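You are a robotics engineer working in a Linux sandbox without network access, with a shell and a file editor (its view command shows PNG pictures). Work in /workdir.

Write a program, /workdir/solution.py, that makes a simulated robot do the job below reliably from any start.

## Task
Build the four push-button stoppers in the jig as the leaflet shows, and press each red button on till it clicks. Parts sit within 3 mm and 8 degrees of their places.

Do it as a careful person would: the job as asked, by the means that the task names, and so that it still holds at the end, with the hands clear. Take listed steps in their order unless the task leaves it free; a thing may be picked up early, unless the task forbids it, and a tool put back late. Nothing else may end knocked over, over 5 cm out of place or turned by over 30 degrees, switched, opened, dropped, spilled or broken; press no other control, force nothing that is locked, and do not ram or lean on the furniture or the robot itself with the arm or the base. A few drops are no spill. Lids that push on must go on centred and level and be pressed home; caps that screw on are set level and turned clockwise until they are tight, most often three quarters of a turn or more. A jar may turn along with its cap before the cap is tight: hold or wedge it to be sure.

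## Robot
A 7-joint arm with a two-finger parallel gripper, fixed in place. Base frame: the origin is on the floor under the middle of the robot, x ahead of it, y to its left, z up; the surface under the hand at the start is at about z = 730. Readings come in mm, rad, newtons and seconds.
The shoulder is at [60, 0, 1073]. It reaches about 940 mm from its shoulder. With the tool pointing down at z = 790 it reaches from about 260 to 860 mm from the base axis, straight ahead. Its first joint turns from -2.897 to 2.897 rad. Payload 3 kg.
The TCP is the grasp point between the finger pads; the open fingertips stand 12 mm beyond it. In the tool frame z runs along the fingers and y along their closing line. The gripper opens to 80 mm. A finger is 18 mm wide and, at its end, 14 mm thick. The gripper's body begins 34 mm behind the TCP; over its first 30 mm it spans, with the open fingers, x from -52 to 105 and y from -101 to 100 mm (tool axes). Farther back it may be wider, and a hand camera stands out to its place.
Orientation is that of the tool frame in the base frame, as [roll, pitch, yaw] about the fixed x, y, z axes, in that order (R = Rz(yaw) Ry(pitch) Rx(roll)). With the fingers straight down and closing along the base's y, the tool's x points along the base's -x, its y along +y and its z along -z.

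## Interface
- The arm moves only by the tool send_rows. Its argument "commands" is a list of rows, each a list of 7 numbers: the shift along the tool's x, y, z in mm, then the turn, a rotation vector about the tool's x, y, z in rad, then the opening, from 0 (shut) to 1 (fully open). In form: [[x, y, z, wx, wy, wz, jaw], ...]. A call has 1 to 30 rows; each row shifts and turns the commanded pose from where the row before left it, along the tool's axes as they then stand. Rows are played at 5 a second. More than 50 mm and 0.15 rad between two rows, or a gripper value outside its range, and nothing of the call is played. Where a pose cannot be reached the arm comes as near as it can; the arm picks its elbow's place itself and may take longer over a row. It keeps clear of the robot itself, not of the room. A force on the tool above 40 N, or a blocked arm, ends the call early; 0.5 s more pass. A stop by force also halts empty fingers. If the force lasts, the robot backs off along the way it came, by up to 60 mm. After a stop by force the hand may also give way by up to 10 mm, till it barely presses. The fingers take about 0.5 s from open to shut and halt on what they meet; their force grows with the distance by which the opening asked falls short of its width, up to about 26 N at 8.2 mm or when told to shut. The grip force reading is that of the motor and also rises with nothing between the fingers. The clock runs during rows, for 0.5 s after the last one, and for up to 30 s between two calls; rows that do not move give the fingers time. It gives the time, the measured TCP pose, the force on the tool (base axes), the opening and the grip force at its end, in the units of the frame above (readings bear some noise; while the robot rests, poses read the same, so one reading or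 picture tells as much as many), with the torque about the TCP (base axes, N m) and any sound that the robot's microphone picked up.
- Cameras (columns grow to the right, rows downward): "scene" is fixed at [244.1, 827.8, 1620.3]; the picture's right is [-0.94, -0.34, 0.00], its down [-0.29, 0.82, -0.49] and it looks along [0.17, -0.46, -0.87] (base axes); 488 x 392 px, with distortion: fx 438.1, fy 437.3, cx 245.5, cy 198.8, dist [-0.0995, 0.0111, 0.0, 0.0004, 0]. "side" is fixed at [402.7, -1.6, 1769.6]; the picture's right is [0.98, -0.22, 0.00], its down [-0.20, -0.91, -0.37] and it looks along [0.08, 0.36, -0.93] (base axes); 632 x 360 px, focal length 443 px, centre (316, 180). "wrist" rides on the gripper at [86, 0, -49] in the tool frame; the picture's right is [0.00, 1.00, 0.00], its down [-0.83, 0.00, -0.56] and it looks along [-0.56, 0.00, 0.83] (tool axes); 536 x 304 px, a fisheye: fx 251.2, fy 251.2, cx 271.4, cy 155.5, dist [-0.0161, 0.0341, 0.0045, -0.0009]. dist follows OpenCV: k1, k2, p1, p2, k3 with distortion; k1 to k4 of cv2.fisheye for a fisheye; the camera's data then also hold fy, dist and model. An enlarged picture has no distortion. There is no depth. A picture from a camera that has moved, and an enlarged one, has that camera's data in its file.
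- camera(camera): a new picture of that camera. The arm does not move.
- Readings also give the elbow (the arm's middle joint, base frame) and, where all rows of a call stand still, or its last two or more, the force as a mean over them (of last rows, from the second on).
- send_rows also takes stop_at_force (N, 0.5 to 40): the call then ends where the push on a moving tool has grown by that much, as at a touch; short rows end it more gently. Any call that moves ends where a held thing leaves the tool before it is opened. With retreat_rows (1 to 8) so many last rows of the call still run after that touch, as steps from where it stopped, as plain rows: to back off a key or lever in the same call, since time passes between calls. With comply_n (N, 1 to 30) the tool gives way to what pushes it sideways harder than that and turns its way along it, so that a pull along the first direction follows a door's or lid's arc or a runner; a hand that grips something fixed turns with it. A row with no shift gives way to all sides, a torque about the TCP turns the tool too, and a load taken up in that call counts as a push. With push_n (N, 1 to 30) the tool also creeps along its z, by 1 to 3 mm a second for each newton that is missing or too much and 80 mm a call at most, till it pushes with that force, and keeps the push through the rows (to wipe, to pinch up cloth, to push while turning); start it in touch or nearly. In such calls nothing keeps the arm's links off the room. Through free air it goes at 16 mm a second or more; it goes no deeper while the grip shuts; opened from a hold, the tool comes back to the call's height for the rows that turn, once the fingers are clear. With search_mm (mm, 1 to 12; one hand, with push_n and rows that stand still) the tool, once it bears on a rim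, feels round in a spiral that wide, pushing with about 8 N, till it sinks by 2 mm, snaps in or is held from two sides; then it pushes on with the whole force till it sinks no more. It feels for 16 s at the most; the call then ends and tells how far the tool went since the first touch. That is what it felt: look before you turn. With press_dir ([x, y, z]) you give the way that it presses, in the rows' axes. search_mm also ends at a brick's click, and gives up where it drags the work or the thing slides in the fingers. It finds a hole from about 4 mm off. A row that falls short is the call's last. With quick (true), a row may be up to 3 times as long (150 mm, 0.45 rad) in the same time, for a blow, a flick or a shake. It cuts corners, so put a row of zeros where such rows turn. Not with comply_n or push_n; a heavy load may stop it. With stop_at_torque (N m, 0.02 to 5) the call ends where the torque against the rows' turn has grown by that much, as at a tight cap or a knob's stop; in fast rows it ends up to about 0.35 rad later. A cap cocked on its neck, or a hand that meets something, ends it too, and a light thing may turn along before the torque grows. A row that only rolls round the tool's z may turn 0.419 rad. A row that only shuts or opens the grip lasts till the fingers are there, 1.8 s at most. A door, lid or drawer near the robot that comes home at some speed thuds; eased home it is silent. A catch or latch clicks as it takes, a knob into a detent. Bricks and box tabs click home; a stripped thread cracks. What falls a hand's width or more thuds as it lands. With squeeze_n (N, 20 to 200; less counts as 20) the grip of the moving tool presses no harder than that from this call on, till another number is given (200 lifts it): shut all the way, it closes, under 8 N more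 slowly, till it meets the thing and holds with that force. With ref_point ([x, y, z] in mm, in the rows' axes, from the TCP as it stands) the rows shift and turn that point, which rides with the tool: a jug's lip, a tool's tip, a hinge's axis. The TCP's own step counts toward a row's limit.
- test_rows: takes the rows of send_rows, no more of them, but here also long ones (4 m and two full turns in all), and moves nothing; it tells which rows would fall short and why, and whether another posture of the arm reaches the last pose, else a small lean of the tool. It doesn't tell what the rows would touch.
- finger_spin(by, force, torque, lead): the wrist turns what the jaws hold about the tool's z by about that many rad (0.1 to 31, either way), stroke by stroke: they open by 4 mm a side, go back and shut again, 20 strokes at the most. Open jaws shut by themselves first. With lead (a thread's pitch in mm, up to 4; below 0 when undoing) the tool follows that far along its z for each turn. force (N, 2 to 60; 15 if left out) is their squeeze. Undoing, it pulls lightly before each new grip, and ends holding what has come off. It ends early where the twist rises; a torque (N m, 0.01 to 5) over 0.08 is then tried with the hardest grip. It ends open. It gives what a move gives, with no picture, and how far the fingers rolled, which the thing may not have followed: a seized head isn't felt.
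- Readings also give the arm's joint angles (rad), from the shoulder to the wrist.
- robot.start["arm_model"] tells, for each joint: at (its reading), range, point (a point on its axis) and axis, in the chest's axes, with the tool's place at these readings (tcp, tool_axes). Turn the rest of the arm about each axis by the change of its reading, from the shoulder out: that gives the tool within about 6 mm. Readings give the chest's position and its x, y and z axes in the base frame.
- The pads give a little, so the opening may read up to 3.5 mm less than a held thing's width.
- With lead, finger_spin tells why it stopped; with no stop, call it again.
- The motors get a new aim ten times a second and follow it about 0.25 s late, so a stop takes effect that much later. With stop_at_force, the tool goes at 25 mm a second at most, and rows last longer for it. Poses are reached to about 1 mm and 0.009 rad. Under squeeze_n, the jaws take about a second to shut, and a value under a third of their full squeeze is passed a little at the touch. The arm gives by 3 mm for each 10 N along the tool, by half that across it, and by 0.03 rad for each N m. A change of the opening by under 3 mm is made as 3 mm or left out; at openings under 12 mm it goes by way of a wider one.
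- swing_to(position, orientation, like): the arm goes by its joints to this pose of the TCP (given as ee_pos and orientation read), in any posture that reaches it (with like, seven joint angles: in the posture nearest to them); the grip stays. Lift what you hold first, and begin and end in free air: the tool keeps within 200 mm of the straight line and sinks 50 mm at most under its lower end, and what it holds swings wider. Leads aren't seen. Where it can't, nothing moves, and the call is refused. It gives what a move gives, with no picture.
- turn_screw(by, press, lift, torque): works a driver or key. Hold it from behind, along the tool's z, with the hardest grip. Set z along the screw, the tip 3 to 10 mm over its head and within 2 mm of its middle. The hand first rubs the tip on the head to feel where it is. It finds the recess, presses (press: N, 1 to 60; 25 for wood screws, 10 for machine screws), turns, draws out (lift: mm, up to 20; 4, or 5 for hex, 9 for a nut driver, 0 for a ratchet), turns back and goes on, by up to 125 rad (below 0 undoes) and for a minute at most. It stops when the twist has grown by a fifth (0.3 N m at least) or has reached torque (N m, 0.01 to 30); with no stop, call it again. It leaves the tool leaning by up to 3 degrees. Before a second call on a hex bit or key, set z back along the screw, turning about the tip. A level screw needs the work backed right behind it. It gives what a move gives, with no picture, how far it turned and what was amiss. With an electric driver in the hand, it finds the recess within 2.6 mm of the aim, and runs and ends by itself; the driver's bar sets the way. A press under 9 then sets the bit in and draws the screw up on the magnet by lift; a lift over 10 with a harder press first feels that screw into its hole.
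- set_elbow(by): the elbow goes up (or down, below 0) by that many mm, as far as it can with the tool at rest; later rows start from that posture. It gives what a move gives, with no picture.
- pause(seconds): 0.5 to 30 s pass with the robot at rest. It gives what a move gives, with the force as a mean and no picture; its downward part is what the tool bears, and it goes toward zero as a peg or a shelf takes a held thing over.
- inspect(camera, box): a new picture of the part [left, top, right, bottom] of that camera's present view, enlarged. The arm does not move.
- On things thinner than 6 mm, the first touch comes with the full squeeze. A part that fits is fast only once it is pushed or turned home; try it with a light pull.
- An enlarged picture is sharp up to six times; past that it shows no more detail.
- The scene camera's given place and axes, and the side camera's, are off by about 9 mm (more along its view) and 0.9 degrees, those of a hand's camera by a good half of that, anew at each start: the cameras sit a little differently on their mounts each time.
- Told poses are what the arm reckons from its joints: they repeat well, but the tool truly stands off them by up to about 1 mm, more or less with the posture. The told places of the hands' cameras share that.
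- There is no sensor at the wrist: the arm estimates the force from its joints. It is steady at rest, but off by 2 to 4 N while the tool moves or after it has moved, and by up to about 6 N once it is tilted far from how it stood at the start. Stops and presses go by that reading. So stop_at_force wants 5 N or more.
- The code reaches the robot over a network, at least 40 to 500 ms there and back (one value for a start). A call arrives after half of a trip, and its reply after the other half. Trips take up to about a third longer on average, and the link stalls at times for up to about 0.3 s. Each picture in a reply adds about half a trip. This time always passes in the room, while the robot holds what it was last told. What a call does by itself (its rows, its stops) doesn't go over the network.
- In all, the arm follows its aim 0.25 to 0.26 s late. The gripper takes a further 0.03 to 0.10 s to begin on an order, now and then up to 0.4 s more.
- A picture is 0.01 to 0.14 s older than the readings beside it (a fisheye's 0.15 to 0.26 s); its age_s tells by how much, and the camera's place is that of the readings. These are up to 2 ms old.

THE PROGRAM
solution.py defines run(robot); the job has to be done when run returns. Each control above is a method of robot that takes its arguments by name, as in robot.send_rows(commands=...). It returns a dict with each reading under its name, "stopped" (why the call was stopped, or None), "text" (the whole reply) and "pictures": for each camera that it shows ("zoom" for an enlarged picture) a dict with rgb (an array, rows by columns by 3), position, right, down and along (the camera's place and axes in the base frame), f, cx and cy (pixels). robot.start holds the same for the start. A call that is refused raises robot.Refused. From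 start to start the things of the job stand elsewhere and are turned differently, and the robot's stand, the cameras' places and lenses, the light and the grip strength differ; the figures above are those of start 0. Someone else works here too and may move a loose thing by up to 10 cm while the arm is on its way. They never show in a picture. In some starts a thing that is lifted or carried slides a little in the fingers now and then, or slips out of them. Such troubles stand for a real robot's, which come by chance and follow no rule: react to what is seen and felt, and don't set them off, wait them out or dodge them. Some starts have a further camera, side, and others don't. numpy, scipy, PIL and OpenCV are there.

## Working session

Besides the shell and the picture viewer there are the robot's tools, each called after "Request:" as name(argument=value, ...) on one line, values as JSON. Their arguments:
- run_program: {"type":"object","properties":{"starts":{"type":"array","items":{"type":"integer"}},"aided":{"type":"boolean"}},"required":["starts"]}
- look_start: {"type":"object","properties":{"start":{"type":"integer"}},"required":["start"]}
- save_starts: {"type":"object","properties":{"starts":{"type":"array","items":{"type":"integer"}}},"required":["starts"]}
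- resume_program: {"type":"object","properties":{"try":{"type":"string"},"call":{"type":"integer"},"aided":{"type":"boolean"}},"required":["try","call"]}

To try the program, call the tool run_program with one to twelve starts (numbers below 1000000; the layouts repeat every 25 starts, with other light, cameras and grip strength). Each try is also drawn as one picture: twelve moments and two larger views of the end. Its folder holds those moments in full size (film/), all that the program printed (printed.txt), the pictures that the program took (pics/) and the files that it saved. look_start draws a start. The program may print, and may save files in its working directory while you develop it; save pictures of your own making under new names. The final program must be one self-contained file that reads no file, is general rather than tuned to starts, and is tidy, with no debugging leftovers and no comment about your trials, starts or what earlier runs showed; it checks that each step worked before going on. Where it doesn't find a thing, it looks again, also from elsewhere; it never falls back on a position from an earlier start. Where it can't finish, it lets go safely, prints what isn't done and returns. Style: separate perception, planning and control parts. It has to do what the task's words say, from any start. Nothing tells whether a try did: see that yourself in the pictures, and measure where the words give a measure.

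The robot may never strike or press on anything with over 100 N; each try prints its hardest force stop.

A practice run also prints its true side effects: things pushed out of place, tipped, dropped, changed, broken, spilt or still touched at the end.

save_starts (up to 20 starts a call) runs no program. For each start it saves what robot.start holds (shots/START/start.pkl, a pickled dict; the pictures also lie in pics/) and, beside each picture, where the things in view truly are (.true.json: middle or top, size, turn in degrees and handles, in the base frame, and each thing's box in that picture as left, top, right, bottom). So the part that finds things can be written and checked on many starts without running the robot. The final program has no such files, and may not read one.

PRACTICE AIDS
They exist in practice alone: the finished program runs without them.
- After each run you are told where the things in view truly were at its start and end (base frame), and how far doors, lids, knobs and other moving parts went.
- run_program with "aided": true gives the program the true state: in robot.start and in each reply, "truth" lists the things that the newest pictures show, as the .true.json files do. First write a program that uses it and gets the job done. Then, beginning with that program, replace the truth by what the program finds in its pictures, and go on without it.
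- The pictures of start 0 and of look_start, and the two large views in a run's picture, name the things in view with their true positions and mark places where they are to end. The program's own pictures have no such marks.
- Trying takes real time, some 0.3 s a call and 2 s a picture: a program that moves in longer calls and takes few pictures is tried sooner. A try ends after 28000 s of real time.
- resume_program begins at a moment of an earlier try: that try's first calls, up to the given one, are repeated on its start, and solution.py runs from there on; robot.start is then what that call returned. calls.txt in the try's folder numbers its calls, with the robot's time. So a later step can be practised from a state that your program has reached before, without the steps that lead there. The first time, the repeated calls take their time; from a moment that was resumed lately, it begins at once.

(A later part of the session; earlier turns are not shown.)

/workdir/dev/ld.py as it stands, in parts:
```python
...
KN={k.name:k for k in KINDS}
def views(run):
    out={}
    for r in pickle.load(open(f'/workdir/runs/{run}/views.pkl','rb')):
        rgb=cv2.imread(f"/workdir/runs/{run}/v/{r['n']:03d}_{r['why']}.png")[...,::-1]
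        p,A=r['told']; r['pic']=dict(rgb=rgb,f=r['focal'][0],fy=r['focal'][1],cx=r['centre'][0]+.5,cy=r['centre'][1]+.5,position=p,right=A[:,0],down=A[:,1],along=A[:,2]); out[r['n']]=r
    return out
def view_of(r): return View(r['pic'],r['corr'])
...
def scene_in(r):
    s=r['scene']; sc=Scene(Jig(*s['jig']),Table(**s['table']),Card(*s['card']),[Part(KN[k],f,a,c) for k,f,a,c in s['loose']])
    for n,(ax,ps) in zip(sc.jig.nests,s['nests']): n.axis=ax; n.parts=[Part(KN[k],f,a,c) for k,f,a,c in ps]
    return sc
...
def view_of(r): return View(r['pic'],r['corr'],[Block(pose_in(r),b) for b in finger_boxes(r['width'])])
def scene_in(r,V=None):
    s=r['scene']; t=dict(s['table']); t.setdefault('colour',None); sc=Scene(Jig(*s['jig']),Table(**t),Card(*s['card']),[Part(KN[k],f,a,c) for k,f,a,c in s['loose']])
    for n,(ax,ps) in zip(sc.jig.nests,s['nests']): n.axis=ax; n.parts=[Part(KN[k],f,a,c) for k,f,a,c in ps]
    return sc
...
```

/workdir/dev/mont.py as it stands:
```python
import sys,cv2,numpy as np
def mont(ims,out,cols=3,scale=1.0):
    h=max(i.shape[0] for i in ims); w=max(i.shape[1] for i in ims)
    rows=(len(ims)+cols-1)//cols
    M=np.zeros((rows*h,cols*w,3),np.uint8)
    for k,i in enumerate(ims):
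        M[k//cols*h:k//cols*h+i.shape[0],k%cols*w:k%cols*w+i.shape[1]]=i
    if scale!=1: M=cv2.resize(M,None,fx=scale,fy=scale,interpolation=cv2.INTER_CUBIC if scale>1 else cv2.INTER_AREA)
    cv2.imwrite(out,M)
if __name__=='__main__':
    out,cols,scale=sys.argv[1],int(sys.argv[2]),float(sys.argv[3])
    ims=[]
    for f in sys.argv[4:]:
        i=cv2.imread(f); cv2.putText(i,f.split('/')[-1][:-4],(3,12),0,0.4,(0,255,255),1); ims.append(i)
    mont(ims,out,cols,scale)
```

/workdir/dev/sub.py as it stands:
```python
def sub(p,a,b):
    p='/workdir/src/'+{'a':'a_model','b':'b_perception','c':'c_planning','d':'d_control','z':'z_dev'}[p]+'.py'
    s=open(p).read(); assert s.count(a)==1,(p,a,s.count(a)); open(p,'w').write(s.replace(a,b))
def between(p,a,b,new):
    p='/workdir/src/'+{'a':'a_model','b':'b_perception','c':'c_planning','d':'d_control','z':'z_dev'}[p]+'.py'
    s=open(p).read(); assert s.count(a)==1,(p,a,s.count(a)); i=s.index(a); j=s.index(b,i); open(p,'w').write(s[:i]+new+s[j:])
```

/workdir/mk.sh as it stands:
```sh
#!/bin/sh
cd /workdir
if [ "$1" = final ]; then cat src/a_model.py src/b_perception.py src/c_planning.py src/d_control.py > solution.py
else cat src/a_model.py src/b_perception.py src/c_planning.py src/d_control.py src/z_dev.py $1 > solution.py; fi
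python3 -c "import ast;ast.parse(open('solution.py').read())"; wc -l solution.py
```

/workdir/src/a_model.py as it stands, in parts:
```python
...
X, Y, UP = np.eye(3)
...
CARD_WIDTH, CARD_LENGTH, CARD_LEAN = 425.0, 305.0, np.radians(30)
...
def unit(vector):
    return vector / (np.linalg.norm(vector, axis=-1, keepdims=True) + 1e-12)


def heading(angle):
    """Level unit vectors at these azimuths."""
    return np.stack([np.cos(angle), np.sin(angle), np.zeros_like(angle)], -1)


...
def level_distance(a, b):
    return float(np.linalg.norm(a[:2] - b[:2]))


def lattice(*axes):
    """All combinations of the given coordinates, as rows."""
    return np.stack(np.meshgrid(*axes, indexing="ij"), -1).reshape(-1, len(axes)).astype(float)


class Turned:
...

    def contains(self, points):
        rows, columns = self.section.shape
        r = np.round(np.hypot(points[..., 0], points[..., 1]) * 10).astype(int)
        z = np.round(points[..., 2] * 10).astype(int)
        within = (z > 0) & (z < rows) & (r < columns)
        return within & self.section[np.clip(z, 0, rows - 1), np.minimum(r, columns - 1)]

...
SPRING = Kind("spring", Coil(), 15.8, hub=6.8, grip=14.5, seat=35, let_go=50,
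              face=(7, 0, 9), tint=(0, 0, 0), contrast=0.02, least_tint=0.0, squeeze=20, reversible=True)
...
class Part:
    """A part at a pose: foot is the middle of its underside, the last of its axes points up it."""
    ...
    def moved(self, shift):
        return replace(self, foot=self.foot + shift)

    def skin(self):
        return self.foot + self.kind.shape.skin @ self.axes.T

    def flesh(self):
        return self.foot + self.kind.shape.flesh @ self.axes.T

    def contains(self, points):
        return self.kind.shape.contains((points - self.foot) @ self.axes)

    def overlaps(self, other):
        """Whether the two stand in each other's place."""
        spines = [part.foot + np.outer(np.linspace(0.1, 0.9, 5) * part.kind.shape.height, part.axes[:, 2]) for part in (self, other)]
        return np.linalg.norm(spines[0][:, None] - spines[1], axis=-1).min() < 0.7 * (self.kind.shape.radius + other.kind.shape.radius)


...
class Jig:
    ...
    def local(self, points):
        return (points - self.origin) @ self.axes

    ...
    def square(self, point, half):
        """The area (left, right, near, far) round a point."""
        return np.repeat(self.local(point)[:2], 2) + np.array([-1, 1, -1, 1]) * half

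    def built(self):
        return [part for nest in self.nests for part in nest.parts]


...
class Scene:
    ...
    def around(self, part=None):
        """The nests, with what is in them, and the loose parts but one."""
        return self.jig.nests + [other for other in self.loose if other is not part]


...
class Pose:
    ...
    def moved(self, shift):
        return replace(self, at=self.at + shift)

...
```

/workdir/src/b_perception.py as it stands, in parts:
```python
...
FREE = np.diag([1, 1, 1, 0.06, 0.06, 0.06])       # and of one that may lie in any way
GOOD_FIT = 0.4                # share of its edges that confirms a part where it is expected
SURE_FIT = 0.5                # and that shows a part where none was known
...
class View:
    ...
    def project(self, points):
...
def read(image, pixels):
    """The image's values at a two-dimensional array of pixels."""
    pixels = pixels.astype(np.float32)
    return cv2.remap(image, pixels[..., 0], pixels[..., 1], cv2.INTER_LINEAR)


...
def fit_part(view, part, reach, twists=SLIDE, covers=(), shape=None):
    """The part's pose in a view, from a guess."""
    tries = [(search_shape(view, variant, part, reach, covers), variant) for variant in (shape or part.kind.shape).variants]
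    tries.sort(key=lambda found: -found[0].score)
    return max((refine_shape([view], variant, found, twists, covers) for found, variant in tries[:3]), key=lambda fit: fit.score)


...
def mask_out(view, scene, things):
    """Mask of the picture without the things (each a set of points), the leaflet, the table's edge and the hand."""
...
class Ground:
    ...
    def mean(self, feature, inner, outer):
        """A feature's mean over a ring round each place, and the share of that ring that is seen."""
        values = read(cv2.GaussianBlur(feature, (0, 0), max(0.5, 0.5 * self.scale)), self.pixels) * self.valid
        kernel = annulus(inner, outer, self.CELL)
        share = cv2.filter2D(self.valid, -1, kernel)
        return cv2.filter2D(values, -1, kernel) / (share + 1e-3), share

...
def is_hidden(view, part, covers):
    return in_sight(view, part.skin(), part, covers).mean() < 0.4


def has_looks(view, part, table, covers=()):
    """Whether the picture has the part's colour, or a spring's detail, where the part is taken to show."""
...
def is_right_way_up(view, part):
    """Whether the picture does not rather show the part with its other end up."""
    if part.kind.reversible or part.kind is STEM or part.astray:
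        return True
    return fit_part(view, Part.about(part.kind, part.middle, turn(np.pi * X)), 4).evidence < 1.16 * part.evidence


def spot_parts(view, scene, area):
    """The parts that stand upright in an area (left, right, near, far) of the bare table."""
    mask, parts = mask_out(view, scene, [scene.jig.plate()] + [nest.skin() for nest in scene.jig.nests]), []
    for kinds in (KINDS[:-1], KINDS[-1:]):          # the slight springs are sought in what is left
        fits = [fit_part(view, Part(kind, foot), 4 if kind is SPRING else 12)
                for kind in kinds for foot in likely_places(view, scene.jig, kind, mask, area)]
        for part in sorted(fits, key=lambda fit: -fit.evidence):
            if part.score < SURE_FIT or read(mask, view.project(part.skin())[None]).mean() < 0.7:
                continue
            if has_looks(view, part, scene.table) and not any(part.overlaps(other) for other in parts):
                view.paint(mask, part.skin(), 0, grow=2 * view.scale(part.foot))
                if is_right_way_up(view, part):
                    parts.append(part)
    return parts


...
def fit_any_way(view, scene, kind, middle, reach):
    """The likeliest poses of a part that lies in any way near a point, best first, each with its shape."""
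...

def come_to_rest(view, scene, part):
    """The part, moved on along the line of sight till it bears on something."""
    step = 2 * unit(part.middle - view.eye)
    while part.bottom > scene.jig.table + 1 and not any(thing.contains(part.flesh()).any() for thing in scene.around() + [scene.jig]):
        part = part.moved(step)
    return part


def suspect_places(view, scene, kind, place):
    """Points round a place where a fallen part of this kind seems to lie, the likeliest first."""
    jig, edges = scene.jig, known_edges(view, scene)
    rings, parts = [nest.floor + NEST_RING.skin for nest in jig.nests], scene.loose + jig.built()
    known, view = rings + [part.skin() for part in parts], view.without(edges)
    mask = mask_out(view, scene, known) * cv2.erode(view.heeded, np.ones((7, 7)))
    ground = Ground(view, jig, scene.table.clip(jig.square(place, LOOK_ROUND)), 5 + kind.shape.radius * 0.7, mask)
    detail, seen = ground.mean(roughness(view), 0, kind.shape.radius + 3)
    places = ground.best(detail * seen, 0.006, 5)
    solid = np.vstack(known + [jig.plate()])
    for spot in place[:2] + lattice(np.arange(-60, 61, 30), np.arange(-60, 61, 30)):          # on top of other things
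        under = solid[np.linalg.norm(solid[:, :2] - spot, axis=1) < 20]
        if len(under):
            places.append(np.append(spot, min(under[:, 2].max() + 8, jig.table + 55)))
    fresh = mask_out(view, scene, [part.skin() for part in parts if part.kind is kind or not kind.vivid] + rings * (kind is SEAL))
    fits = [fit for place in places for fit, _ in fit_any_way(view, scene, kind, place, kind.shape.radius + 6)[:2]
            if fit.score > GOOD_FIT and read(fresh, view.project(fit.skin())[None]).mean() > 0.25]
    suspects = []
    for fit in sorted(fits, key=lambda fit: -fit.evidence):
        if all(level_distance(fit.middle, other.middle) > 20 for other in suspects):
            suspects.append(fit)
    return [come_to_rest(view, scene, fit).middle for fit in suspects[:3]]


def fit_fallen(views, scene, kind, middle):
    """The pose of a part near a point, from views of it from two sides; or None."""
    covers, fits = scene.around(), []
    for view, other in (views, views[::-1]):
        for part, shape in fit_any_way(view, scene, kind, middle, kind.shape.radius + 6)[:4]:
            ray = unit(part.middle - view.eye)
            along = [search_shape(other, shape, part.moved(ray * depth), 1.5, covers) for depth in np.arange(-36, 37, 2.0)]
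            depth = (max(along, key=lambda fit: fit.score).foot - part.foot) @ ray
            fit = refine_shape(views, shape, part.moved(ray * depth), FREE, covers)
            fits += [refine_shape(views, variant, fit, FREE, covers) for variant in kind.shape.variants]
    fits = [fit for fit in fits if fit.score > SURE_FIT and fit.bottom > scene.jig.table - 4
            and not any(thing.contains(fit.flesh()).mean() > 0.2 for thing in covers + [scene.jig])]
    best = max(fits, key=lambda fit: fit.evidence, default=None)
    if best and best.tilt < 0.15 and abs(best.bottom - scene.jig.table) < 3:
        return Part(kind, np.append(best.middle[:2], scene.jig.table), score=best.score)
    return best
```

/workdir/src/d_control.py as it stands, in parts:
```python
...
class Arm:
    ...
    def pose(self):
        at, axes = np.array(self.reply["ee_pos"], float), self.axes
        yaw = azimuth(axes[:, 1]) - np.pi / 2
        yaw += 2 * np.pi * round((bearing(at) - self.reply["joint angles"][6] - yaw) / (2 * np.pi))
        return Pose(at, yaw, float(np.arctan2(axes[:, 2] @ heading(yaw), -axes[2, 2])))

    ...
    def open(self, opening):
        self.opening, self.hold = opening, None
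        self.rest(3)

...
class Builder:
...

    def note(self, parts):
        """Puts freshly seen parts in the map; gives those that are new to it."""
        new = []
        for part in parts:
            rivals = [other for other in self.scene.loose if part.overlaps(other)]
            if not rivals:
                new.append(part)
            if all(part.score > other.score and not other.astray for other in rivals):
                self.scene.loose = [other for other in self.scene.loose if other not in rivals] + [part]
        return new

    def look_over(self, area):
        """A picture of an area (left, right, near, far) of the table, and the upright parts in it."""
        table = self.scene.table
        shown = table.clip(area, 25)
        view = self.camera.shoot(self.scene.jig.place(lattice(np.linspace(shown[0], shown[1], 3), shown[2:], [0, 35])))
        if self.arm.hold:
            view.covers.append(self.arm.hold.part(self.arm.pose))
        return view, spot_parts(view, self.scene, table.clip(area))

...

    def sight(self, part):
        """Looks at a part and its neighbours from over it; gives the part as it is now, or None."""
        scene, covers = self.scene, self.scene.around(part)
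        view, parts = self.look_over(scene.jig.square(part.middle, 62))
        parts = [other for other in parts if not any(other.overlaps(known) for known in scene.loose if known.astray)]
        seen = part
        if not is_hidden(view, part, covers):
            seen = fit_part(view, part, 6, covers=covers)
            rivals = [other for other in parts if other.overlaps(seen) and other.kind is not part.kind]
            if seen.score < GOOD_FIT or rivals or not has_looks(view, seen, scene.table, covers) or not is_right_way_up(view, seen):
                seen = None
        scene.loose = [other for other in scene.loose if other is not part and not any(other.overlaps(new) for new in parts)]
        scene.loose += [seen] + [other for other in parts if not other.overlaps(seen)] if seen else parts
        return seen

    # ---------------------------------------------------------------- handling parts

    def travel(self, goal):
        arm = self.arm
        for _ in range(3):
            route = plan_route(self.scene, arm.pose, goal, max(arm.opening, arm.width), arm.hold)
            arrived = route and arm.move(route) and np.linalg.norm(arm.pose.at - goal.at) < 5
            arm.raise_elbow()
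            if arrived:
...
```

```bash
cd /workdir; . dev/show.sh; for s in 6 11; do echo == $s; story 020_start$s "" 9999 130 | grep -v "take [a-z ]*  s" | grep -v "confirm False" | awk '/fallen None/{c++; next} {if(c) print "   none x" c; c=0; print}' | cut -c1-110; tail -1 runs/020_start$s/log.txt; done
```

```text
== 6
#44 > search [stem, [582.2, 401.4, 757.5]]
#44 < take False
#53 INJ drop carry stem at [-112.04, -0.79, 121.46]
#61 > search [stem, [436.1, 408.1, 850.8]]
   none x3
#89 fallen <stem [452.6, 416.8, 748.5] ax s0.80> T[1.4, -0.8, 0.5]
#121 INJ drop nest stem at [-36.46, 1.05, 72.46]
#129 > search [stem, [490.6, 355.6, 802.2]]
#137 fallen <stem [492.2, 355.6, 759.9] ax[0.59, -0.79, -0.15] s0.65> T[1.2, -0.4, -0.7]
#137 take stem [0.59, -0.79, -0.15]  s0.65 (512,329,762) y-51 l-45> o30 r8.6>]
#156 fallen <stem [380.2, 200.2, 729.5] ax s0.79> T[0.8, -0.2, 0.5]
#187 < check_hold False
#188 < insert False
#200 fallen <seal [351.3, 346.6, 729.5] ax s0.72> T[0.7, -0.6, -0.0]
#220 INJ drop nest seal at [-112.11, -0.86, 69.56]
#243 INJ drop nest seal at [-36.59, -0.36, 53.96]
#260 INJ drop carry cream body at [-112.66, 56.56, 112.46]
#263 > search [cream body, [476.4, 449.2, 842.0]]
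#271 fallen <cream body [467.2, 489.3, 750.2] ax[-0.91, 0.37, 0.2] s0.74> T[1.1, -0.3, -0.0]
#271 take cream body [-0.91, 0.37, 0.2]  s0.74 (441,499,763) y-20 l15> o68 r9.5>]
#290 fallen <cream body [381.3, 543.6, 729.5] ax s0.69> T[0.7, -0.6, 0.5]
#330 fallen <black body [789.6, 187.1, 729.5] ax s0.72> T[1.4, -0.1, 0.5]
#346 INJ drop nest black body at [-36.52, -0.86, 64.76]
#363 INJ drop carry spring at [-113.86, -18.97, 96.46]
#371 > search [spring, [421.9, 396.7, 826.0]]
   none x15
#485 fallen <spring [675.8, 321.6, 734.3] ax[-0.51, -0.86, -0.03] s0.65> T[1.6, -0.8, 2.9]
#485 take spring [-0.51, -0.86, -0.03]  s0.65 (672,315,745) y58 l15> o34 r8.2>]
#506 fallen <spring [761.8, 217.4, 737.3] ax[-0.27, 0.96, 0.01] s0.78> T[1.1, -0.9, 0.6]
#506 take spring [-0.27, 0.96, 0.01]  s0.78 (759,223,745) y107 l-45> o34 r10.0>]
#526 fallen <spring [761.1, 212.0, 729.5] ax s0.79> T[0.9, -1.0, 0.7]
#528 > search [spring, [673.1, 315.3, 736.3]]
   none x4
#563 fallen <spring [698.6, 208.0, 729.5] ax s0.81> T[0.4, -0.0, 0.7]
#563 < take False
#601 INJ drop nest spring at [-36.45, 0.06, 76.66]
#615 INJ drop carry button at [-111.9, -0.08, 98.96]
#623 > search [button, [436.7, 408.5, 828.5]]
#631 fallen <button [345.9, 319.6, 746.8] ax[0.01, 0.02, -1.0] s0.83> 
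#631 take button [0.01, 0.02, -1.0]  s0.83 (346,319,753) y128 l35> o52 r9.0>]
#654 fallen <button [284.1, 317.3, 747.0] ax[0.79, -0.62, -0.0] s0.87> 
#654 take button [0.79, -0.62, -0.0]  s0.87 (290,312,746) y140 l25> o52 r15.1>]
#675 fallen <button [291.5, 318.0, 729.5] ax s0.85> 
#702 INJ drop carry button at
#705 > search [button, [602.5, 377.8, 829.0]]
#713 fallen <button [643.8, 362.4, 729.5] ax s0.90> 
 real 3310 cpu 1140
== 11
#52 INJ drop carry stem at [-112.77, 76.29, 120.08]
#55 > search [stem, [490.3, 533.1, 850.6]]
#63 fallen <stem [487.4, 572.2, 746.5] ax[-0.53, 0.82, -0.21] s0.89> T[0.6, -1.1, -0.5]
#63 take stem [-0.53, 0.82, -0.21]  s0.89 (472,595,753) y128 l-45> o30 r7.6>]
#84 fallen <stem [402.8, 643.4, 730.0] ax s0.84> T[1.2, -0.4, -0.0]
#114 INJ drop nest stem at [-37.14, 0.46, 72.88]
#122 > search [stem, [490.1, 426.8, 802.9]]
#131 fallen <stem [502.4, 430.1, 755.2] ax[0.77, 0.57, -0.28] s0.54> T[0.9, 1.0, 1.6]
#131 take stem [0.77, 0.57, -0.28]  s0.54 (519,443,758) y214 l35> o30 r4.0>]
#151 fallen <stem [319.0, 440.9, 730.0] ax s0.84> T[1.0, -0.9, -0.0]
#182 INJ drop carry seal at [-112.52, -1.91, 94.68]
#190 > search [seal, [435.2, 478.4, 824.8]]
#198 fallen <seal [320.6, 544.1, 730.0] ax s0.76> T[0.4, -0.1, -0.5]
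#230 INJ drop nest seal at [-36.79, -0.18, 67.78]
#244 INJ drop carry cream body at
#247 > search [cream body, [623.2, 295.1, 837.2]]
#255 fallen <cream body [644.3, 256.5, 749.4] ax[0.64, -0.73, 0.24] s0.79> T[-0.6, 0.3, -0.1]
   none x2
#275 fallen <cream body [682.3, 471.5, 761.6] ax[-0.19, 0.95, -0.25] s0.51> 
#275 take cream body [0.64, -0.73, 0.24]  s0.79 (659,239,756) y134 l15> o68 r10.3>]
#295 fallen <cream body [763.7, 285.9, 730.0] ax s0.79> T[0.3, -0.9, -0.0]
#323 t847.1 n5  [560.9, 210.7, 834.7] F [-0.2, 0.2, 0.4] w 3.0 0.0 stopped in row 5: the held thing left the t
#324 ! take Dropped('the black body left the fingers')
#325 > search [black body, [561.1, 210.7, 834.5]]
#333 fallen <black body [589.9, 156.5, 730.0] ax s0.80> T[0.1, -0.5, -0.0]
#341 t894.1 n15  [549.9, 264.8, 837.5] F [-0.1, -0.5, -0.1] w 0.0 33.5 stopped in row 6: the held thing left t
#341 INJ drop carry black body at [119.51, -71.59, 107.48]
#344 > search [black body, [550.0, 264.7, 837.4]]
#352 fallen <black body [539.1, 257.3, 730.0] ax s0.78> T[0.9, -0.3, -0.0]
#382 > search [spring, [420.2, 377.8, 736.8]]
#382 < take False
#394 INJ drop nest spring at [-111.17, -1.13, 73.88]
#415 INJ drop nest spring at [-37.22, 1.8, 73.58]
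#429 t1071.5 n10  [428.3, 308.4, 830.1] F [-1.5, 0.0, 0.8] w 0.0 32.8 stopped in row 3: the held thing left th
#429 INJ drop carry button at [2.78, -126.91, 100.08]
#432 > search [button, [428.0, 308.0, 829.8]]
#440 fallen <button [471.8, 317.3, 730.0] ax s0.95> 
#469 INJ drop carry button at [97.64, -103.86, 95.48]
#472 > search [button, [511.6, 257.6, 825.6]]
#480 fallen <button [540.1, 215.5, 730.0] ax s0.95> 
 real 1740 cpu 364
```

```bash
cd /workdir; cat > /tmp/t1.py <<'E'
exec(open('/workdir/dev/ld.py').read())
for run,pt in (('020_start11',[426,397]),('020_start6',[674,315]),('020_start6',[699,208])):
    V=views(run); last=None
    for n in sorted(V):
        r=V[n]
        if not r['scene']: continue
        x=[(k,f.round().tolist(),round(float(c),2)) for k,f,a,c in r['scene']['loose'] if np.linalg.norm(f[:2]-pt)<25]
        if [i[0] for i in x]!=last: print(run,n,r['why'],len(r['scene']['loose']),x); last=[i[0] for i in x]
E
python3 /tmp/t1.py; python3 dev/mont.py /tmp/m.png 3 0.9 runs/020_start6/v/{373_look_over,482_study,485_study}.png runs/020_start11/v/{272_study,275_study}.png; . dev/show.sh; terse 020_start6 371 392 200 | grep suspects; grep -a -m1 -A3 "#373" runs/020_start6/log.txt | cut -c1-250
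```

```text
020_start11 32 look_over 0 []
020_start11 44 look_over 20 [('cream body', [426.0, 398.0, 730.0], 0.8)]
020_start11 228 check_hold 16 [('spring', [420.0, 378.0, 730.0], 0.57)]
020_start11 384 look_over 14 []
020_start11 437 study 12 [('cream body', [426.0, 398.0, 730.0], 0.74)]
020_start6 32 look_over 0 []
020_start6 44 look_over 20 [('spring', [673.0, 316.0, 730.0], 0.73)]
020_start6 487 look_over 14 [('spring', [673.0, 315.0, 730.0], 0.85), ('spring', [676.0, 322.0, 734.0], 0.65)]
020_start6 496 look_over 13 [('spring', [673.0, 315.0, 730.0], 0.85)]
020_start6 530 look_over 13 []
020_start6 32 look_over 0 []
020_start6 44 look_over 20 [('spring', [698.0, 208.0, 730.0], 0.71)]
020_start6 565 look_over 14 [('spring', [699.0, 206.0, 730.0], 0.8), ('spring', [699.0, 208.0, 730.0], 0.81)]
020_start6 573 check_hold 12 []
#373 suspects [[405.01, 389.75, 746.91]
      #373 inspect
     < look_over [View, [<seal [269.7, 415.0, 729.5] ax s0.68>]]
     suspects [[405.01, 389.75, 746.91], [463.46, 333.72, 734.54], [432.94, 466.37, 737.95]]
     > study [spring, [405.01, 389.75, 746.91]][ WARN:0@0.016] global loadsave.cpp:275 findDecoder imread_('runs/020_start6/v/482_study.png'): can't open/read file: check file path/integrity
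Traceback (most recent call last):
  File "/workdir/dev/mont.py", line 15, in <module>
    mont(ims,out,cols,scale)
    ~~~~^^^^^^^^^^^^^^^^^^^^
  File "/workdir/dev/mont.py", line 3, in mont
    h=max(i.shape[0] for i in ims); w=max(i.shape[1] for i in ims)
  File "/workdir/dev/mont.py", line 3, in <genexpr>
    h=max(i.shape[0] for i in ims); w=max(i.shape[1] for i in ims)
          ^^^^^^^
AttributeError: 'NoneType' object has no attribute 'shape'
```

View /tmp/m.png

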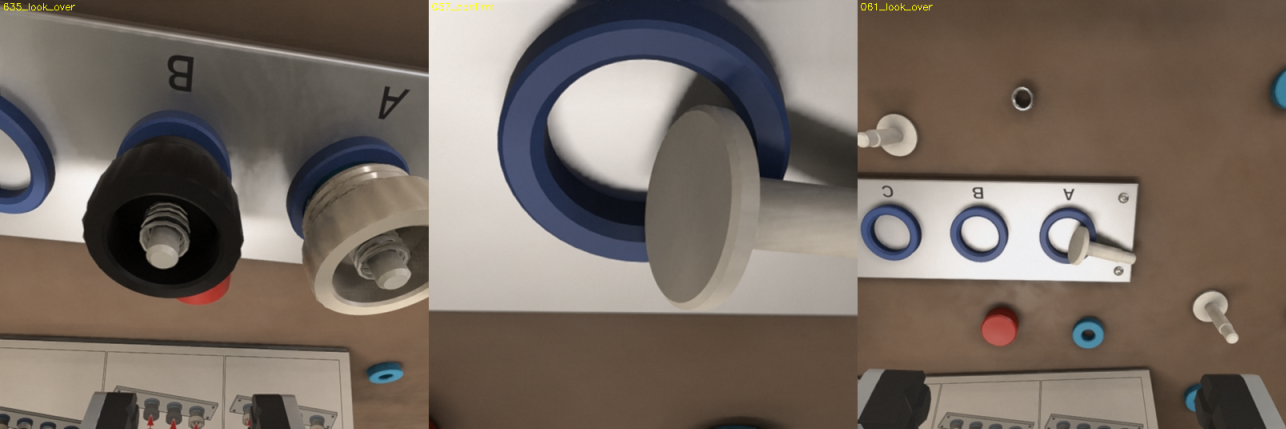

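```bash
cd /workdir; python3 dev/mont.py /tmp/m.png 3 0.9 runs/020_start6/v/{373_look_over,485_study}.png runs/020_start11/v/275_study.png; cat > /tmp/t1.py <<'E'
exec(open('/workdir/dev/ld.py').read())
V=views('020_start6'); r=V[373]; v=view_of(r); sc=scene_in(r); m=np.array([371,360,737.]); print(v.project(m),sc.jig.local(m))
p=fit_part(v,Part(SPRING,np.array([371,360,729.5])),4); print(p.foot,p.score,has_looks(v,p,sc.table))
print([(q.kind.name,q.foot.round().tolist(),round(float(q.score),2)) for q in sc.loose if level_distance(q.foot,m)<70])
E
python3 /tmp/t1.py
```

```text
[279.09127329 205.45322882] [-123.61461182  -80.9567664     7.45903689]
[375.89425129 363.79669816 729.5       ] 0.185 False
[]
```

View /tmp/m.png

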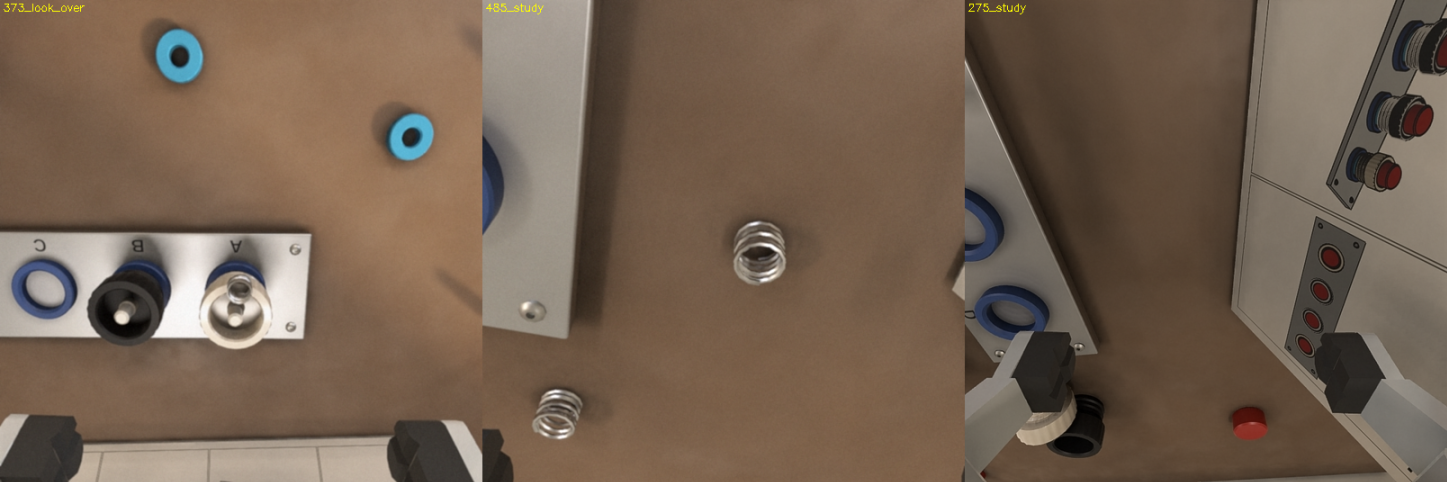

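```bash
cd /workdir; python3 - <<'E'
exec(open('/workdir/dev/sub.py').read())
sub('a','''    def skin(self):
        right, up = lattice(''','''    def contains(self, points):
        ahead, aside = (points - self.foot) @ heading(self.facing), (points - self.foot) @ heading(self.facing - np.pi / 2)
        return (abs(aside) < CARD_WIDTH / 2) & (ahead > (points - self.foot)[..., 2] * np.tan(self.lean))

    def skin(self):
        right, up = lattice(''')
between('b','def come_to_rest','def suspect_places','''def meets(scene, part):
    """The largest share of a part that lies within any one thing."""
    return max(thing.contains(part.flesh()).mean() for thing in scene.around() + [scene.jig, scene.card])


def come_to_rest(view, scene, part):
    """The part, moved on along the line of sight till it bears on something."""
    while part.bottom > scene.jig.table + 1 and not meets(scene, part):
        part = part.moved(2 * unit(part.middle - view.eye))
    return part


def could_lie(scene, part):
    """Whether a part that is not yet mapped could be at rest at this pose."""
    borne = abs(part.bottom - scene.jig.table) < 4 or part.bottom > scene.jig.table and meets(scene, part.moved(-6 * UP)) > 0
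    return borne and meets(scene, part) < 0.2 and not any(part.overlaps(other) for other in scene.loose if other.kind is part.kind)


''')
between('b','    fresh = mask_out(view, scene, [part.skin() for part in parts if','    suspects = []','''    unlike, bare = (mask_out(view, scene, things) for things in ([part.skin() for part in parts if part.kind is kind], known))

    def merit(fit):
        pixels = view.project(fit.skin())[None]
        return fit.evidence * (read(unlike, pixels).mean() > 0.3) * (1 if read(bare, pixels).mean() > 0.25 else 0.5)

    fits = [fit for place in places for fit, _ in fit_any_way(view, scene, kind, place, kind.shape.radius + 6)[:2]]
''')
sub('b','''    for fit in sorted(fits, key=lambda fit: -fit.evidence):
        if all(level_distance(fit.middle, other.middle) > 20 for other in suspects):''','''    for fit in sorted(fits, key=merit, reverse=True):
        if merit(fit) > 10 and all(level_distance(fit.middle, other.middle) > 20 for other in suspects):''')
sub('b','''    fits = [fit for fit in fits if fit.score > SURE_FIT and fit.bottom > scene.jig.table - 4
            and not any(thing.contains(fit.flesh()).mean() > 0.2 for thing in covers + [scene.jig])]
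    best = max(fits, key=lambda fit: fit.evidence, default=None)
''','''    best = max((fit for fit in fits if fit.score > SURE_FIT and could_lie(scene, fit)), key=lambda fit: fit.evidence, default=None)
''')
between('d','    def note(self','    def look_over','''    def note(self, parts, bonus=0.0):
        """Maps freshly seen parts, unless a surer one stands there; bonus favours the fresh look. Gives those that are new."""
        def yields(known, part):
            if part.kind is known.kind:
                return part.score + bonus > known.score
            return part.kind is not SPRING and (known.kind is SPRING or part.score > known.score)

        new = []
        for part in parts:
            rivals = [other for other in self.scene.loose if part.overlaps(other)]
            if not rivals:
                new.append(part)
            if all(yields(other, part) and not other.astray for other in rivals):
                self.scene.loose = [other for other in self.scene.loose if other not in rivals] + [part]
        return new

''')
between('d','    def sight(self','    # ---------------------------------------------------------------- handling parts','''    def sight(self, part):
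        """Looks at a part and its neighbours from over it; gives the part as it is now, or None."""
        scene, covers, seen = self.scene, self.scene.around(part), part
        view, parts = self.look_over(scene.jig.square(part.middle, 62))
        if not is_hidden(view, part, covers):
            seen = fit_part(view, part, 6, covers=covers)
            if not is_borne_out(view, seen, scene.table, covers, parts):
                seen = None
        scene.loose.remove(part)
        self.note([other for other in parts if not other.overlaps(seen or part)], bonus=0.15)
        scene.loose += [seen] if seen else []
        return seen

''')
sub('b','''def spot_parts(''','''def is_borne_out(view, part, table, covers, spotted):
    """Whether a view bears out a part that was fitted where it was expected; spotted are the parts that it shows anyway."""
    mistaken = not part.astray and any(other.overlaps(part) and other.kind not in (part.kind, SPRING) for other in spotted)
    return part.score > GOOD_FIT and not mistaken and has_looks(view, part, table, covers) and is_right_way_up(view, part)


def spot_parts(''')
E
cat > /tmp/t1.py <<'E'
exec(open('/workdir/dev/ld.py').read())
from multiprocessing import Pool
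def f(a):
    run,n,kind,place=a; kind=KN[kind]
    V=views(run); r=V[n]; v=view_of(r); sc=scene_in(r); t=time.time()
    S=suspect_places(v,sc,kind,np.array(place,float))
    known=[p for p in sc.loose+sc.jig.built()]
    print(run,n,kind.name,[s.round().tolist() for s in S],[t['centre'] for t in r['truth'] if kind.name in t['name'] and not any(np.linalg.norm(p.middle-t['centre'])<6 for p in known)],round(time.time()-t),flush=True)
Pool(2).map(f,(('020_start6',373,'spring',[422,397,826]),('019_start0',558,'spring',[454,390,820]),('020_start6',63,'stem',[436,408,850]),('019_start0',61,'stem',[401.2,445.3,803]),('019_start8',244,'seal',[435.4,312,824]),('019_start3',210,'seal',[598,-121,820]),('019_start0',627,'button',[440,445,820]),('019_start3',138,'stem',[598,-196,820])),1)
E
python3 /tmp/t1.py
```

```text
020_start6 373 spring [[405.0, 390.0, 747.0], [465.0, 333.0, 733.0], [438.0, 402.0, 787.0]] [[419.0, 395.0, 798.0]] 75
019_start0 558 spring [[421.0, 374.0, 746.0], [380.0, 420.0, 734.0], [396.0, 239.0, 738.0]] [[418.0, 374.0, 747.0]] 95
020_start6 63 stem [[462.0, 427.0, 732.0], [461.0, 332.0, 745.0], [454.0, 404.0, 758.0]] [[454.0, 416.0, 777.0]] 50
019_start0 61 stem [[468.0, 524.0, 748.0], [383.0, 472.0, 746.0], [363.0, 462.0, 752.0]] [[387.0, 474.0, 752.0]] 50
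019_start8 244 seal [[393.0, 295.0, 773.0]] [[394.0, 295.0, 772.0]] 33
019_start3 210 seal [] [[87.0, 393.0, 4.0]] 33
019_start0 627 button [[476.0, 431.0, 751.0], [457.0, 421.0, 788.0]] [] 35
019_start3 138 stem [[638.0, -185.0, 751.0], [525.0, -122.0, 752.0], [680.0, -231.0, 748.0]] [[636.0, -186.0, 749.0]] 46
```

```bash
cd /workdir; python3 - <<'E'
exec(open('/workdir/dev/sub.py').read())
between('b','def come_to_rest','def could_lie','''def come_to_rest(view, scene, part):
    """The part, moved along the line of sight to where it bears on something, before or behind its guessed place."""
    ray, fits = unit(part.middle - view.eye), []
    for trial in (part, part.moved(-70 * ray)):
        while trial.bottom > scene.jig.table + 1 and not meets(scene, trial):
            trial = trial.moved(2 * ray)
        fits.append(fit_part(view, trial, 2, FREE, scene.around()))
    return max(fits, key=lambda fit: fit.evidence)


''')
E
python3 /tmp/t1.py
```

```text
020_start6 373 spring [[405.0, 390.0, 747.0], [460.0, 333.0, 743.0], [437.0, 403.0, 787.0]] [[419.0, 395.0, 798.0]] 64
019_start0 558 spring [[419.0, 375.0, 743.0], [378.0, 422.0, 730.0], [395.0, 239.0, 738.0]] [[418.0, 374.0, 747.0]] 76
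020_start6 63 stem [[463.0, 426.0, 729.0], [464.0, 331.0, 736.0], [453.0, 401.0, 766.0]] [[454.0, 416.0, 777.0]] 42
019_start0 61 stem [[468.0, 523.0, 747.0], [383.0, 473.0, 745.0], [363.0, 462.0, 752.0]] [[387.0, 474.0, 752.0]] 44
019_start8 244 seal [[393.0, 293.0, 780.0]] [[394.0, 295.0, 772.0]] 30
019_start3 210 seal [] [[87.0, 393.0, 4.0]] 29
019_start0 627 button [[475.0, 431.0, 753.0], [457.0, 421.0, 788.0]] [] 37
019_start3 138 stem [[637.0, -186.0, 748.0], [526.0, -126.0, 756.0], [675.0, -230.0, 754.0]] [[636.0, -186.0, 749.0]] 65
```

```bash
cd /workdir; python3 - <<'E'
exec(open('/workdir/dev/sub.py').read())
between('b','def come_to_rest','def could_lie','''def come_to_rest(view, scene, part):
    """The part, moved on along the line of sight till it bears on something."""
    while part.bottom > scene.jig.table + 1 and not meets(scene, part):
        part = part.moved(2 * unit(part.middle - view.eye))
    return part


''')
E
cp -r src dev/src_v4; ./mk.sh
```

```text
1903 solution.py
```

Request:
run_program(starts=[3,5,7,8,9,11])

```text
start 3: the program ran to its end; ended at 802 s after 483 calls; force stops 0; side effects: none; picture: runs/021_start3/film.png
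truly, at the start (base frame, mm): valve stem middle [445.0, -132.0, 758.0], turned -5.0 degrees; valve seal middle [524.0, -116.0, 734.0], turned 12.0 degrees; cream stopper body middle [712.0, -240.0, 749.0], turned 45.0 degrees; button spring middle [525.0, 44.0, 737.0], turned -37.0 degrees; valve stem middle [715.0, -125.0, 758.0], turned 72.0 degrees; valve seal middle [454.0, 45.0, 734.0], turned 45.0 degrees; black stopper body middle [419.0, -356.0, 749.0], turned 82.0 degrees; button spring middle [489.0, -402.0, 737.0], turned 100.0 degrees; valve stem middle [672.0, 71.0, 758.0], turned 32.0 degrees; valve seal middle [502.0, -243.0, 734.0], turned 161.0 degrees; black stopper body middle [506.0, -605.0, 749.0], turned -64.0 degrees; button spring middle [710.0, -304.0, 737.0], turned -55.0 degrees; valve stem middle [699.0, 174.0, 758.0], turned 53.0 degrees; valve seal middle [574.0, 119.0, 734.0], turned -83.0 degrees; cream stopper body middle [775.0, -530.0, 749.0], turned -72.0 degrees; button spring middle [500.0, -351.0, 737.0], turned 72.0 degrees
truly, at the end (base frame, mm): valve stem middle [599.0, -196.0, 768.0], turned -1.0 degrees; valve seal middle [598.0, -121.0, 749.0], turned 11.0 degrees; cream stopper body middle [598.0, -121.0, 772.0], turned 40.0 degrees; button spring middle [598.0, -121.0, 782.0], turned -37.0 degrees; valve stem middle [598.0, -121.0, 768.0], turned 68.0 degrees; valve seal middle [598.0, -271.0, 749.0], turned 43.0 degrees; black stopper body middle [599.0, -196.0, 772.0], turned 82.0 degrees; button spring middle [599.0, -346.0, 782.0], turned 98.0 degrees; valve seal middle [598.0, -195.0, 749.0], turned 165.0 degrees; black stopper body middle [598.0, -271.0, 772.0], turned -15.0 degrees; valve stem middle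 [598.0, -346.0, 768.0], turned 52.0 degrees; valve seal middle [598.0, -346.0, 749.0], turned -83.0 degrees; cream stopper body middle [598.0, -346.0, 772.0], turned -147.0 degrees; push button middle [598.0, -271.0, 798.0], turned -93.0 degrees; push button middle [598.0, -121.0, 798.0], turned 0.0 degrees; push button middle [598.0, -346.0, 798.0], turned 42.0 degrees
All four stoppers are built and their buttons clicked.

start 5: the program ran to its end; ended at 807 s after 516 calls; force stops 0; side effects: none; picture: runs/021_start5/film.png
truly, at the start (base frame, mm): valve stem middle [422.0, 291.0, 758.0], turned -7.0 degrees; valve seal middle [409.0, 211.0, 734.0], turned -23.0 degrees; cream stopper body middle [693.0, -23.0, 749.0], turned -58.0 degrees; button spring middle [547.0, 239.0, 737.0], turned 159.0 degrees; valve stem middle [194.0, 523.0, 758.0], turned -29.0 degrees; valve seal middle [283.0, 346.0, 734.0], turned -86.0 degrees; black stopper body middle [594.0, 63.0, 749.0], turned 87.0 degrees; button spring middle [410.0, 444.0, 737.0], turned -160.0 degrees; valve stem middle [324.0, 492.0, 758.0], turned -88.0 degrees; valve seal middle [614.0, 488.0, 734.0], turned 110.0 degrees; black stopper body middle [768.0, 183.0, 749.0], turned 161.0 degrees; button spring middle [522.0, 172.0, 737.0], turned 114.0 degrees; valve stem middle [365.0, 379.0, 758.0], turned 0.0 degrees; valve seal middle [330.0, 306.0, 734.0], turned -114.0 degrees; cream stopper body middle [842.0, 229.0, 749.0], turned 175.0 degrees; button spring middle [830.0, 39.0, 737.0], turned 158.0 degrees
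truly, at the end (base frame, mm): valve seal middle [562.0, 355.0, 749.0], turned -33.0 degrees; cream stopper body middle [509.0, 408.0, 772.0], turned -55.0 degrees; valve stem middle [667.0, 249.0, 768.0], turned -25.0 degrees; black stopper body middle [615.0, 302.0, 772.0], turned 91.0 degrees; valve stem middle [615.0, 303.0, 768.0], turned -90.0 degrees; valve seal middle [508.0, 409.0, 749.0], turned 109.0 degrees; black stopper body middle [561.0, 356.0, 772.0], turned 156.0 degrees; valve stem middle [562.0, 355.0, 768.0], turned 0.0 degrees; cream stopper body middle [667.0, 248.0, 772.0], turned 169.0 degrees; button spring middle [668.0, 249.0, 782.0], turned -117.0 degrees; push button middle [562.0, 355.0, 798.0], turned -176.0 degrees; push button middle [509.0, 409.0, 798.0], turned 55.0 degrees; push button middle [615.0, 303.0, 798.0], turned 121.0 degrees; push button middle [667.0, 249.0, 798.0], turned 122.0 degrees; leaflet middle [779.0, 521.0, 863.0], turned -43.0 degrees
All four stoppers are built and their buttons clicked.

start 7: the program ran to its end; ended at 732 s after 493 calls; force stops 0; side effects: none; picture: runs/021_start7/film.png
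truly, at the start (base frame, mm): valve stem middle [284.0, 425.0, 758.0], turned -34.0 degrees; valve seal middle [331.0, 542.0, 734.0], turned 102.0 degrees; cream stopper body middle [386.0, 318.0, 749.0], turned 42.0 degrees; button spring middle [661.0, 298.0, 737.0], turned -153.0 degrees; valve stem middle [347.0, 476.0, 758.0], turned 112.0 degrees; valve seal middle [303.0, 600.0, 734.0], turned -104.0 degrees; black stopper body middle [510.0, 88.0, 749.0], turned -120.0 degrees; button spring middle [185.0, 552.0, 737.0], turned 84.0 degrees; valve stem middle [203.0, 347.0, 758.0], turned -159.0 degrees; valve seal middle [191.0, 465.0, 734.0], turned -177.0 degrees; black stopper body middle [725.0, 280.0, 749.0], turned -149.0 degrees; button spring middle [577.0, 384.0, 737.0], turned -48.0 degrees; valve stem middle [285.0, 241.0, 758.0], turned -138.0 degrees; valve seal middle [275.0, 304.0, 734.0], turned 121.0 degrees; cream stopper body middle [616.0, 114.0, 749.0], turned 168.0 degrees; button spring middle [530.0, 194.0, 737.0], turned 89.0 degrees
truly, at the end (base frame, mm): valve stem middle [491.0, 355.0, 768.0], turned -36.0 degrees; valve seal middle [437.0, 408.0, 749.0], turned 99.0 degrees; cream stopper body middle [437.0, 408.0, 772.0], turned 38.0 degrees; button spring middle [544.0, 303.0, 782.0], turned -178.0 degrees; valve stem middle [437.0, 408.0, 768.0], turned 112.0 degrees; valve seal middle [544.0, 303.0, 749.0], turned -102.0 degrees; black stopper body middle [544.0, 302.0, 772.0], turned -141.0 degrees; button spring middle [491.0, 356.0, 782.0], turned 87.0 degrees; valve stem middle [596.0, 249.0, 768.0], turned -155.0 degrees; valve seal middle [596.0, 248.0, 749.0], turned 179.0 degrees; black stopper body middle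 [490.0, 355.0, 772.0], turned -152.0 degrees; button spring middle [596.0, 248.0, 782.0], turned -82.0 degrees; valve stem middle [544.0, 303.0, 768.0], turned -144.0 degrees; valve seal middle [491.0, 356.0, 749.0], turned 117.0 degrees; cream stopper body middle [596.0, 249.0, 772.0], turned 167.0 degrees; push button middle [544.0, 303.0, 798.0], turned 128.0 degrees
All four stoppers are built and their buttons clicked.

start 8: the program ran to its end; ended at 879 s after 471 calls; force stops 0; side effects: none; picture: runs/021_start8/film.png
truly, at the start (base frame, mm): valve stem middle [146.0, 524.0, 758.0], turned -48.0 degrees; valve seal middle [255.0, 237.0, 734.0], turned -12.0 degrees; cream stopper body middle [542.0, 37.0, 749.0], turned -128.0 degrees; button spring middle [325.0, 200.0, 737.0], turned -174.0 degrees; valve stem middle [553.0, 349.0, 758.0], turned 172.0 degrees; valve seal middle [513.0, 403.0, 734.0], turned 82.0 degrees; black stopper body middle [623.0, -49.0, 749.0], turned 86.0 degrees; button spring middle [369.0, 132.0, 737.0], turned -12.0 degrees; valve stem middle [245.0, 380.0, 758.0], turned 139.0 degrees; valve seal middle [286.0, 528.0, 734.0], turned -88.0 degrees; black stopper body middle [396.0, 275.0, 749.0], turned -146.0 degrees; button spring middle [152.0, 352.0, 737.0], turned -94.0 degrees; valve stem middle [282.0, 642.0, 758.0], turned 104.0 degrees; valve seal middle [688.0, 163.0, 734.0], turned -56.0 degrees; cream stopper body middle [766.0, 61.0, 749.0], turned -30.0 degrees; button spring middle [636.0, 305.0, 737.0], turned -67.0 degrees
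truly, at the end (base frame, mm): valve stem middle [561.0, 214.0, 768.0], turned -49.0 degrees; valve seal middle [456.0, 321.0, 749.0], turned -11.0 degrees; cream stopper body middle [402.0, 374.0, 772.0], turned -132.0 degrees; valve stem middle [402.0, 374.0, 768.0], turned 177.0 degrees; valve seal middle [402.0, 374.0, 749.0], turned 103.0 degrees; black stopper body middle [509.0, 267.0, 772.0], turned 81.0 degrees; valve stem middle [455.0, 321.0, 768.0], turned 135.0 degrees; valve seal middle [561.0, 214.0, 749.0], turned -84.0 degrees; black stopper body middle [455.0, 320.0, 772.0], turned -145.0 degrees; button spring middle [562.0, 214.0, 782.0], turned -90.0 degrees; valve stem middle [509.0, 267.0, 768.0], turned 102.0 degrees; valve seal middle [509.0, 267.0, 749.0], turned -59.0 degrees; cream stopper body middle [561.0, 214.0, 772.0], turned 14.0 degrees; button spring middle [455.0, 322.0, 782.0], turned -44.0 degrees; push button middle [561.0, 214.0, 798.0], turned -112.0 degrees; push button middle [402.0, 374.0, 798.0], turned -9.0 degrees
All four stoppers are built and their buttons clicked.

start 9: the program ran to its end; ended at 846 s after 528 calls; force stops 0; side effects: none; picture: runs/021_start9/film.png
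truly, at the start (base frame, mm): valve stem middle [194.0, 509.0, 758.0], turned -4.0 degrees; valve seal middle [260.0, 224.0, 734.0], turned 60.0 degrees; cream stopper body middle [839.0, 42.0, 749.0], turned -43.0 degrees; button spring middle [218.0, 257.0, 737.0], turned -20.0 degrees; valve stem middle [543.0, 373.0, 758.0], turned -36.0 degrees; valve seal middle [276.0, 529.0, 734.0], turned -133.0 degrees; black stopper body middle [601.0, 8.0, 749.0], turned -84.0 degrees; button spring middle [318.0, 313.0, 737.0], turned -46.0 degrees; valve stem middle [115.0, 419.0, 758.0], turned -78.0 degrees; valve seal middle [445.0, 523.0, 734.0], turned -7.0 degrees; black stopper body middle [726.0, 40.0, 749.0], turned -86.0 degrees; button spring middle [413.0, 431.0, 737.0], turned 105.0 degrees; valve stem middle [363.0, 519.0, 758.0], turned -59.0 degrees; valve seal middle [277.0, 393.0, 734.0], turned -97.0 degrees; cream stopper body middle [618.0, -104.0, 749.0], turned 8.0 degrees; button spring middle [433.0, 91.0, 737.0], turned -134.0 degrees
truly, at the end (base frame, mm): valve stem middle [544.0, 232.0, 768.0], turned 0.0 degrees; valve seal middle [490.0, 285.0, 749.0], turned 82.0 degrees; cream stopper body middle [596.0, 179.0, 772.0], turned 8.0 degrees; button spring middle [596.0, 179.0, 782.0], turned -18.0 degrees; valve stem middle [438.0, 337.0, 768.0], turned -34.0 degrees; valve seal middle [597.0, 178.0, 749.0], turned -129.0 degrees; black stopper body middle [491.0, 285.0, 772.0], turned -83.0 degrees; button spring middle [491.0, 286.0, 782.0], turned -45.0 degrees; valve stem middle [597.0, 179.0, 768.0], turned -81.0 degrees; valve seal middle [544.0, 232.0, 749.0], turned -11.0 degrees; black stopper body middle [544.0, 232.0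, 772.0], turned -89.0 degrees; button spring middle [438.0, 337.0, 782.0], turned -172.0 degrees; valve stem middle [491.0, 285.0, 768.0], turned -59.0 degrees; valve seal middle [437.0, 337.0, 749.0], turned -99.0 degrees; cream stopper body middle [438.0, 337.0, 772.0], turned 8.0 degrees; button spring middle [544.0, 233.0, 782.0], turned -137.0 degrees
All four stoppers are built and their buttons clicked.

start 11: the program ran to its end; ended at 962 s after 494 calls; force stops 0; side effects: none; picture: runs/021_start11/film.png
truly, at the start (base frame, mm): valve stem middle [290.0, 412.0, 758.0], turned 51.0 degrees; valve seal middle [392.0, 316.0, 734.0], turned 39.0 degrees; cream stopper body middle [426.0, 397.0, 749.0], turned -177.0 degrees; button spring middle [345.0, 557.0, 737.0], turned -157.0 degrees; valve stem middle [542.0, 486.0, 758.0], turned -19.0 degrees; valve seal middle [237.0, 465.0, 734.0], turned -126.0 degrees; black stopper body middle [701.0, 219.0, 749.0], turned -88.0 degrees; button spring middle [168.0, 466.0, 737.0], turned 87.0 degrees; valve stem middle [290.0, 658.0, 758.0], turned -177.0 degrees; valve seal middle [173.0, 551.0, 734.0], turned -108.0 degrees; black stopper body middle [563.0, 211.0, 749.0], turned -15.0 degrees; button spring middle [378.0, 266.0, 737.0], turned -3.0 degrees; valve stem middle [293.0, 331.0, 758.0], turned 47.0 degrees; valve seal middle [311.0, 520.0, 734.0], turned -37.0 degrees; cream stopper body middle [778.0, 141.0, 749.0], turned 174.0 degrees; button spring middle [398.0, 581.0, 737.0], turned -63.0 degrees
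truly, at the end (base frame, mm): valve stem middle [491.0, 427.0, 768.0], turned 51.0 degrees; valve seal middle [491.0, 427.0, 749.0], turned 65.0 degrees; cream stopper body middle [437.0, 480.0, 772.0], turned -173.0 degrees; valve stem middle [437.0, 480.0, 768.0], turned -11.0 degrees; valve seal middle [544.0, 374.0, 749.0], turned -124.0 degrees; black stopper body middle [544.0, 373.0, 772.0], turned -87.0 degrees; button spring middle [597.0, 319.0, 782.0], turned 89.0 degrees; valve stem middle [597.0, 320.0, 768.0], turned -180.0 degrees; valve seal middle [597.0, 319.0, 749.0], turned -106.0 degrees; black stopper body middle [490.0, 427.0, 772.0], turned -19.0 degrees; valve stem middle [544.0, 373.0, 768.0], turned 56.0 degrees; valve seal middle [437.0, 480.0, 749.0], turned -40.0 degrees; cream stopper body middle [597.0, 319.0, 772.0], turned -148.0 degrees; push button middle [491.0, 427.0, 798.0], turned 19.0 degrees; push button middle [544.0, 373.0, 798.0], turned -122.0 degrees; push button middle [437.0, 480.0, 798.0], turned -141.0 degrees
All four stoppers are built and their buttons clicked.
```

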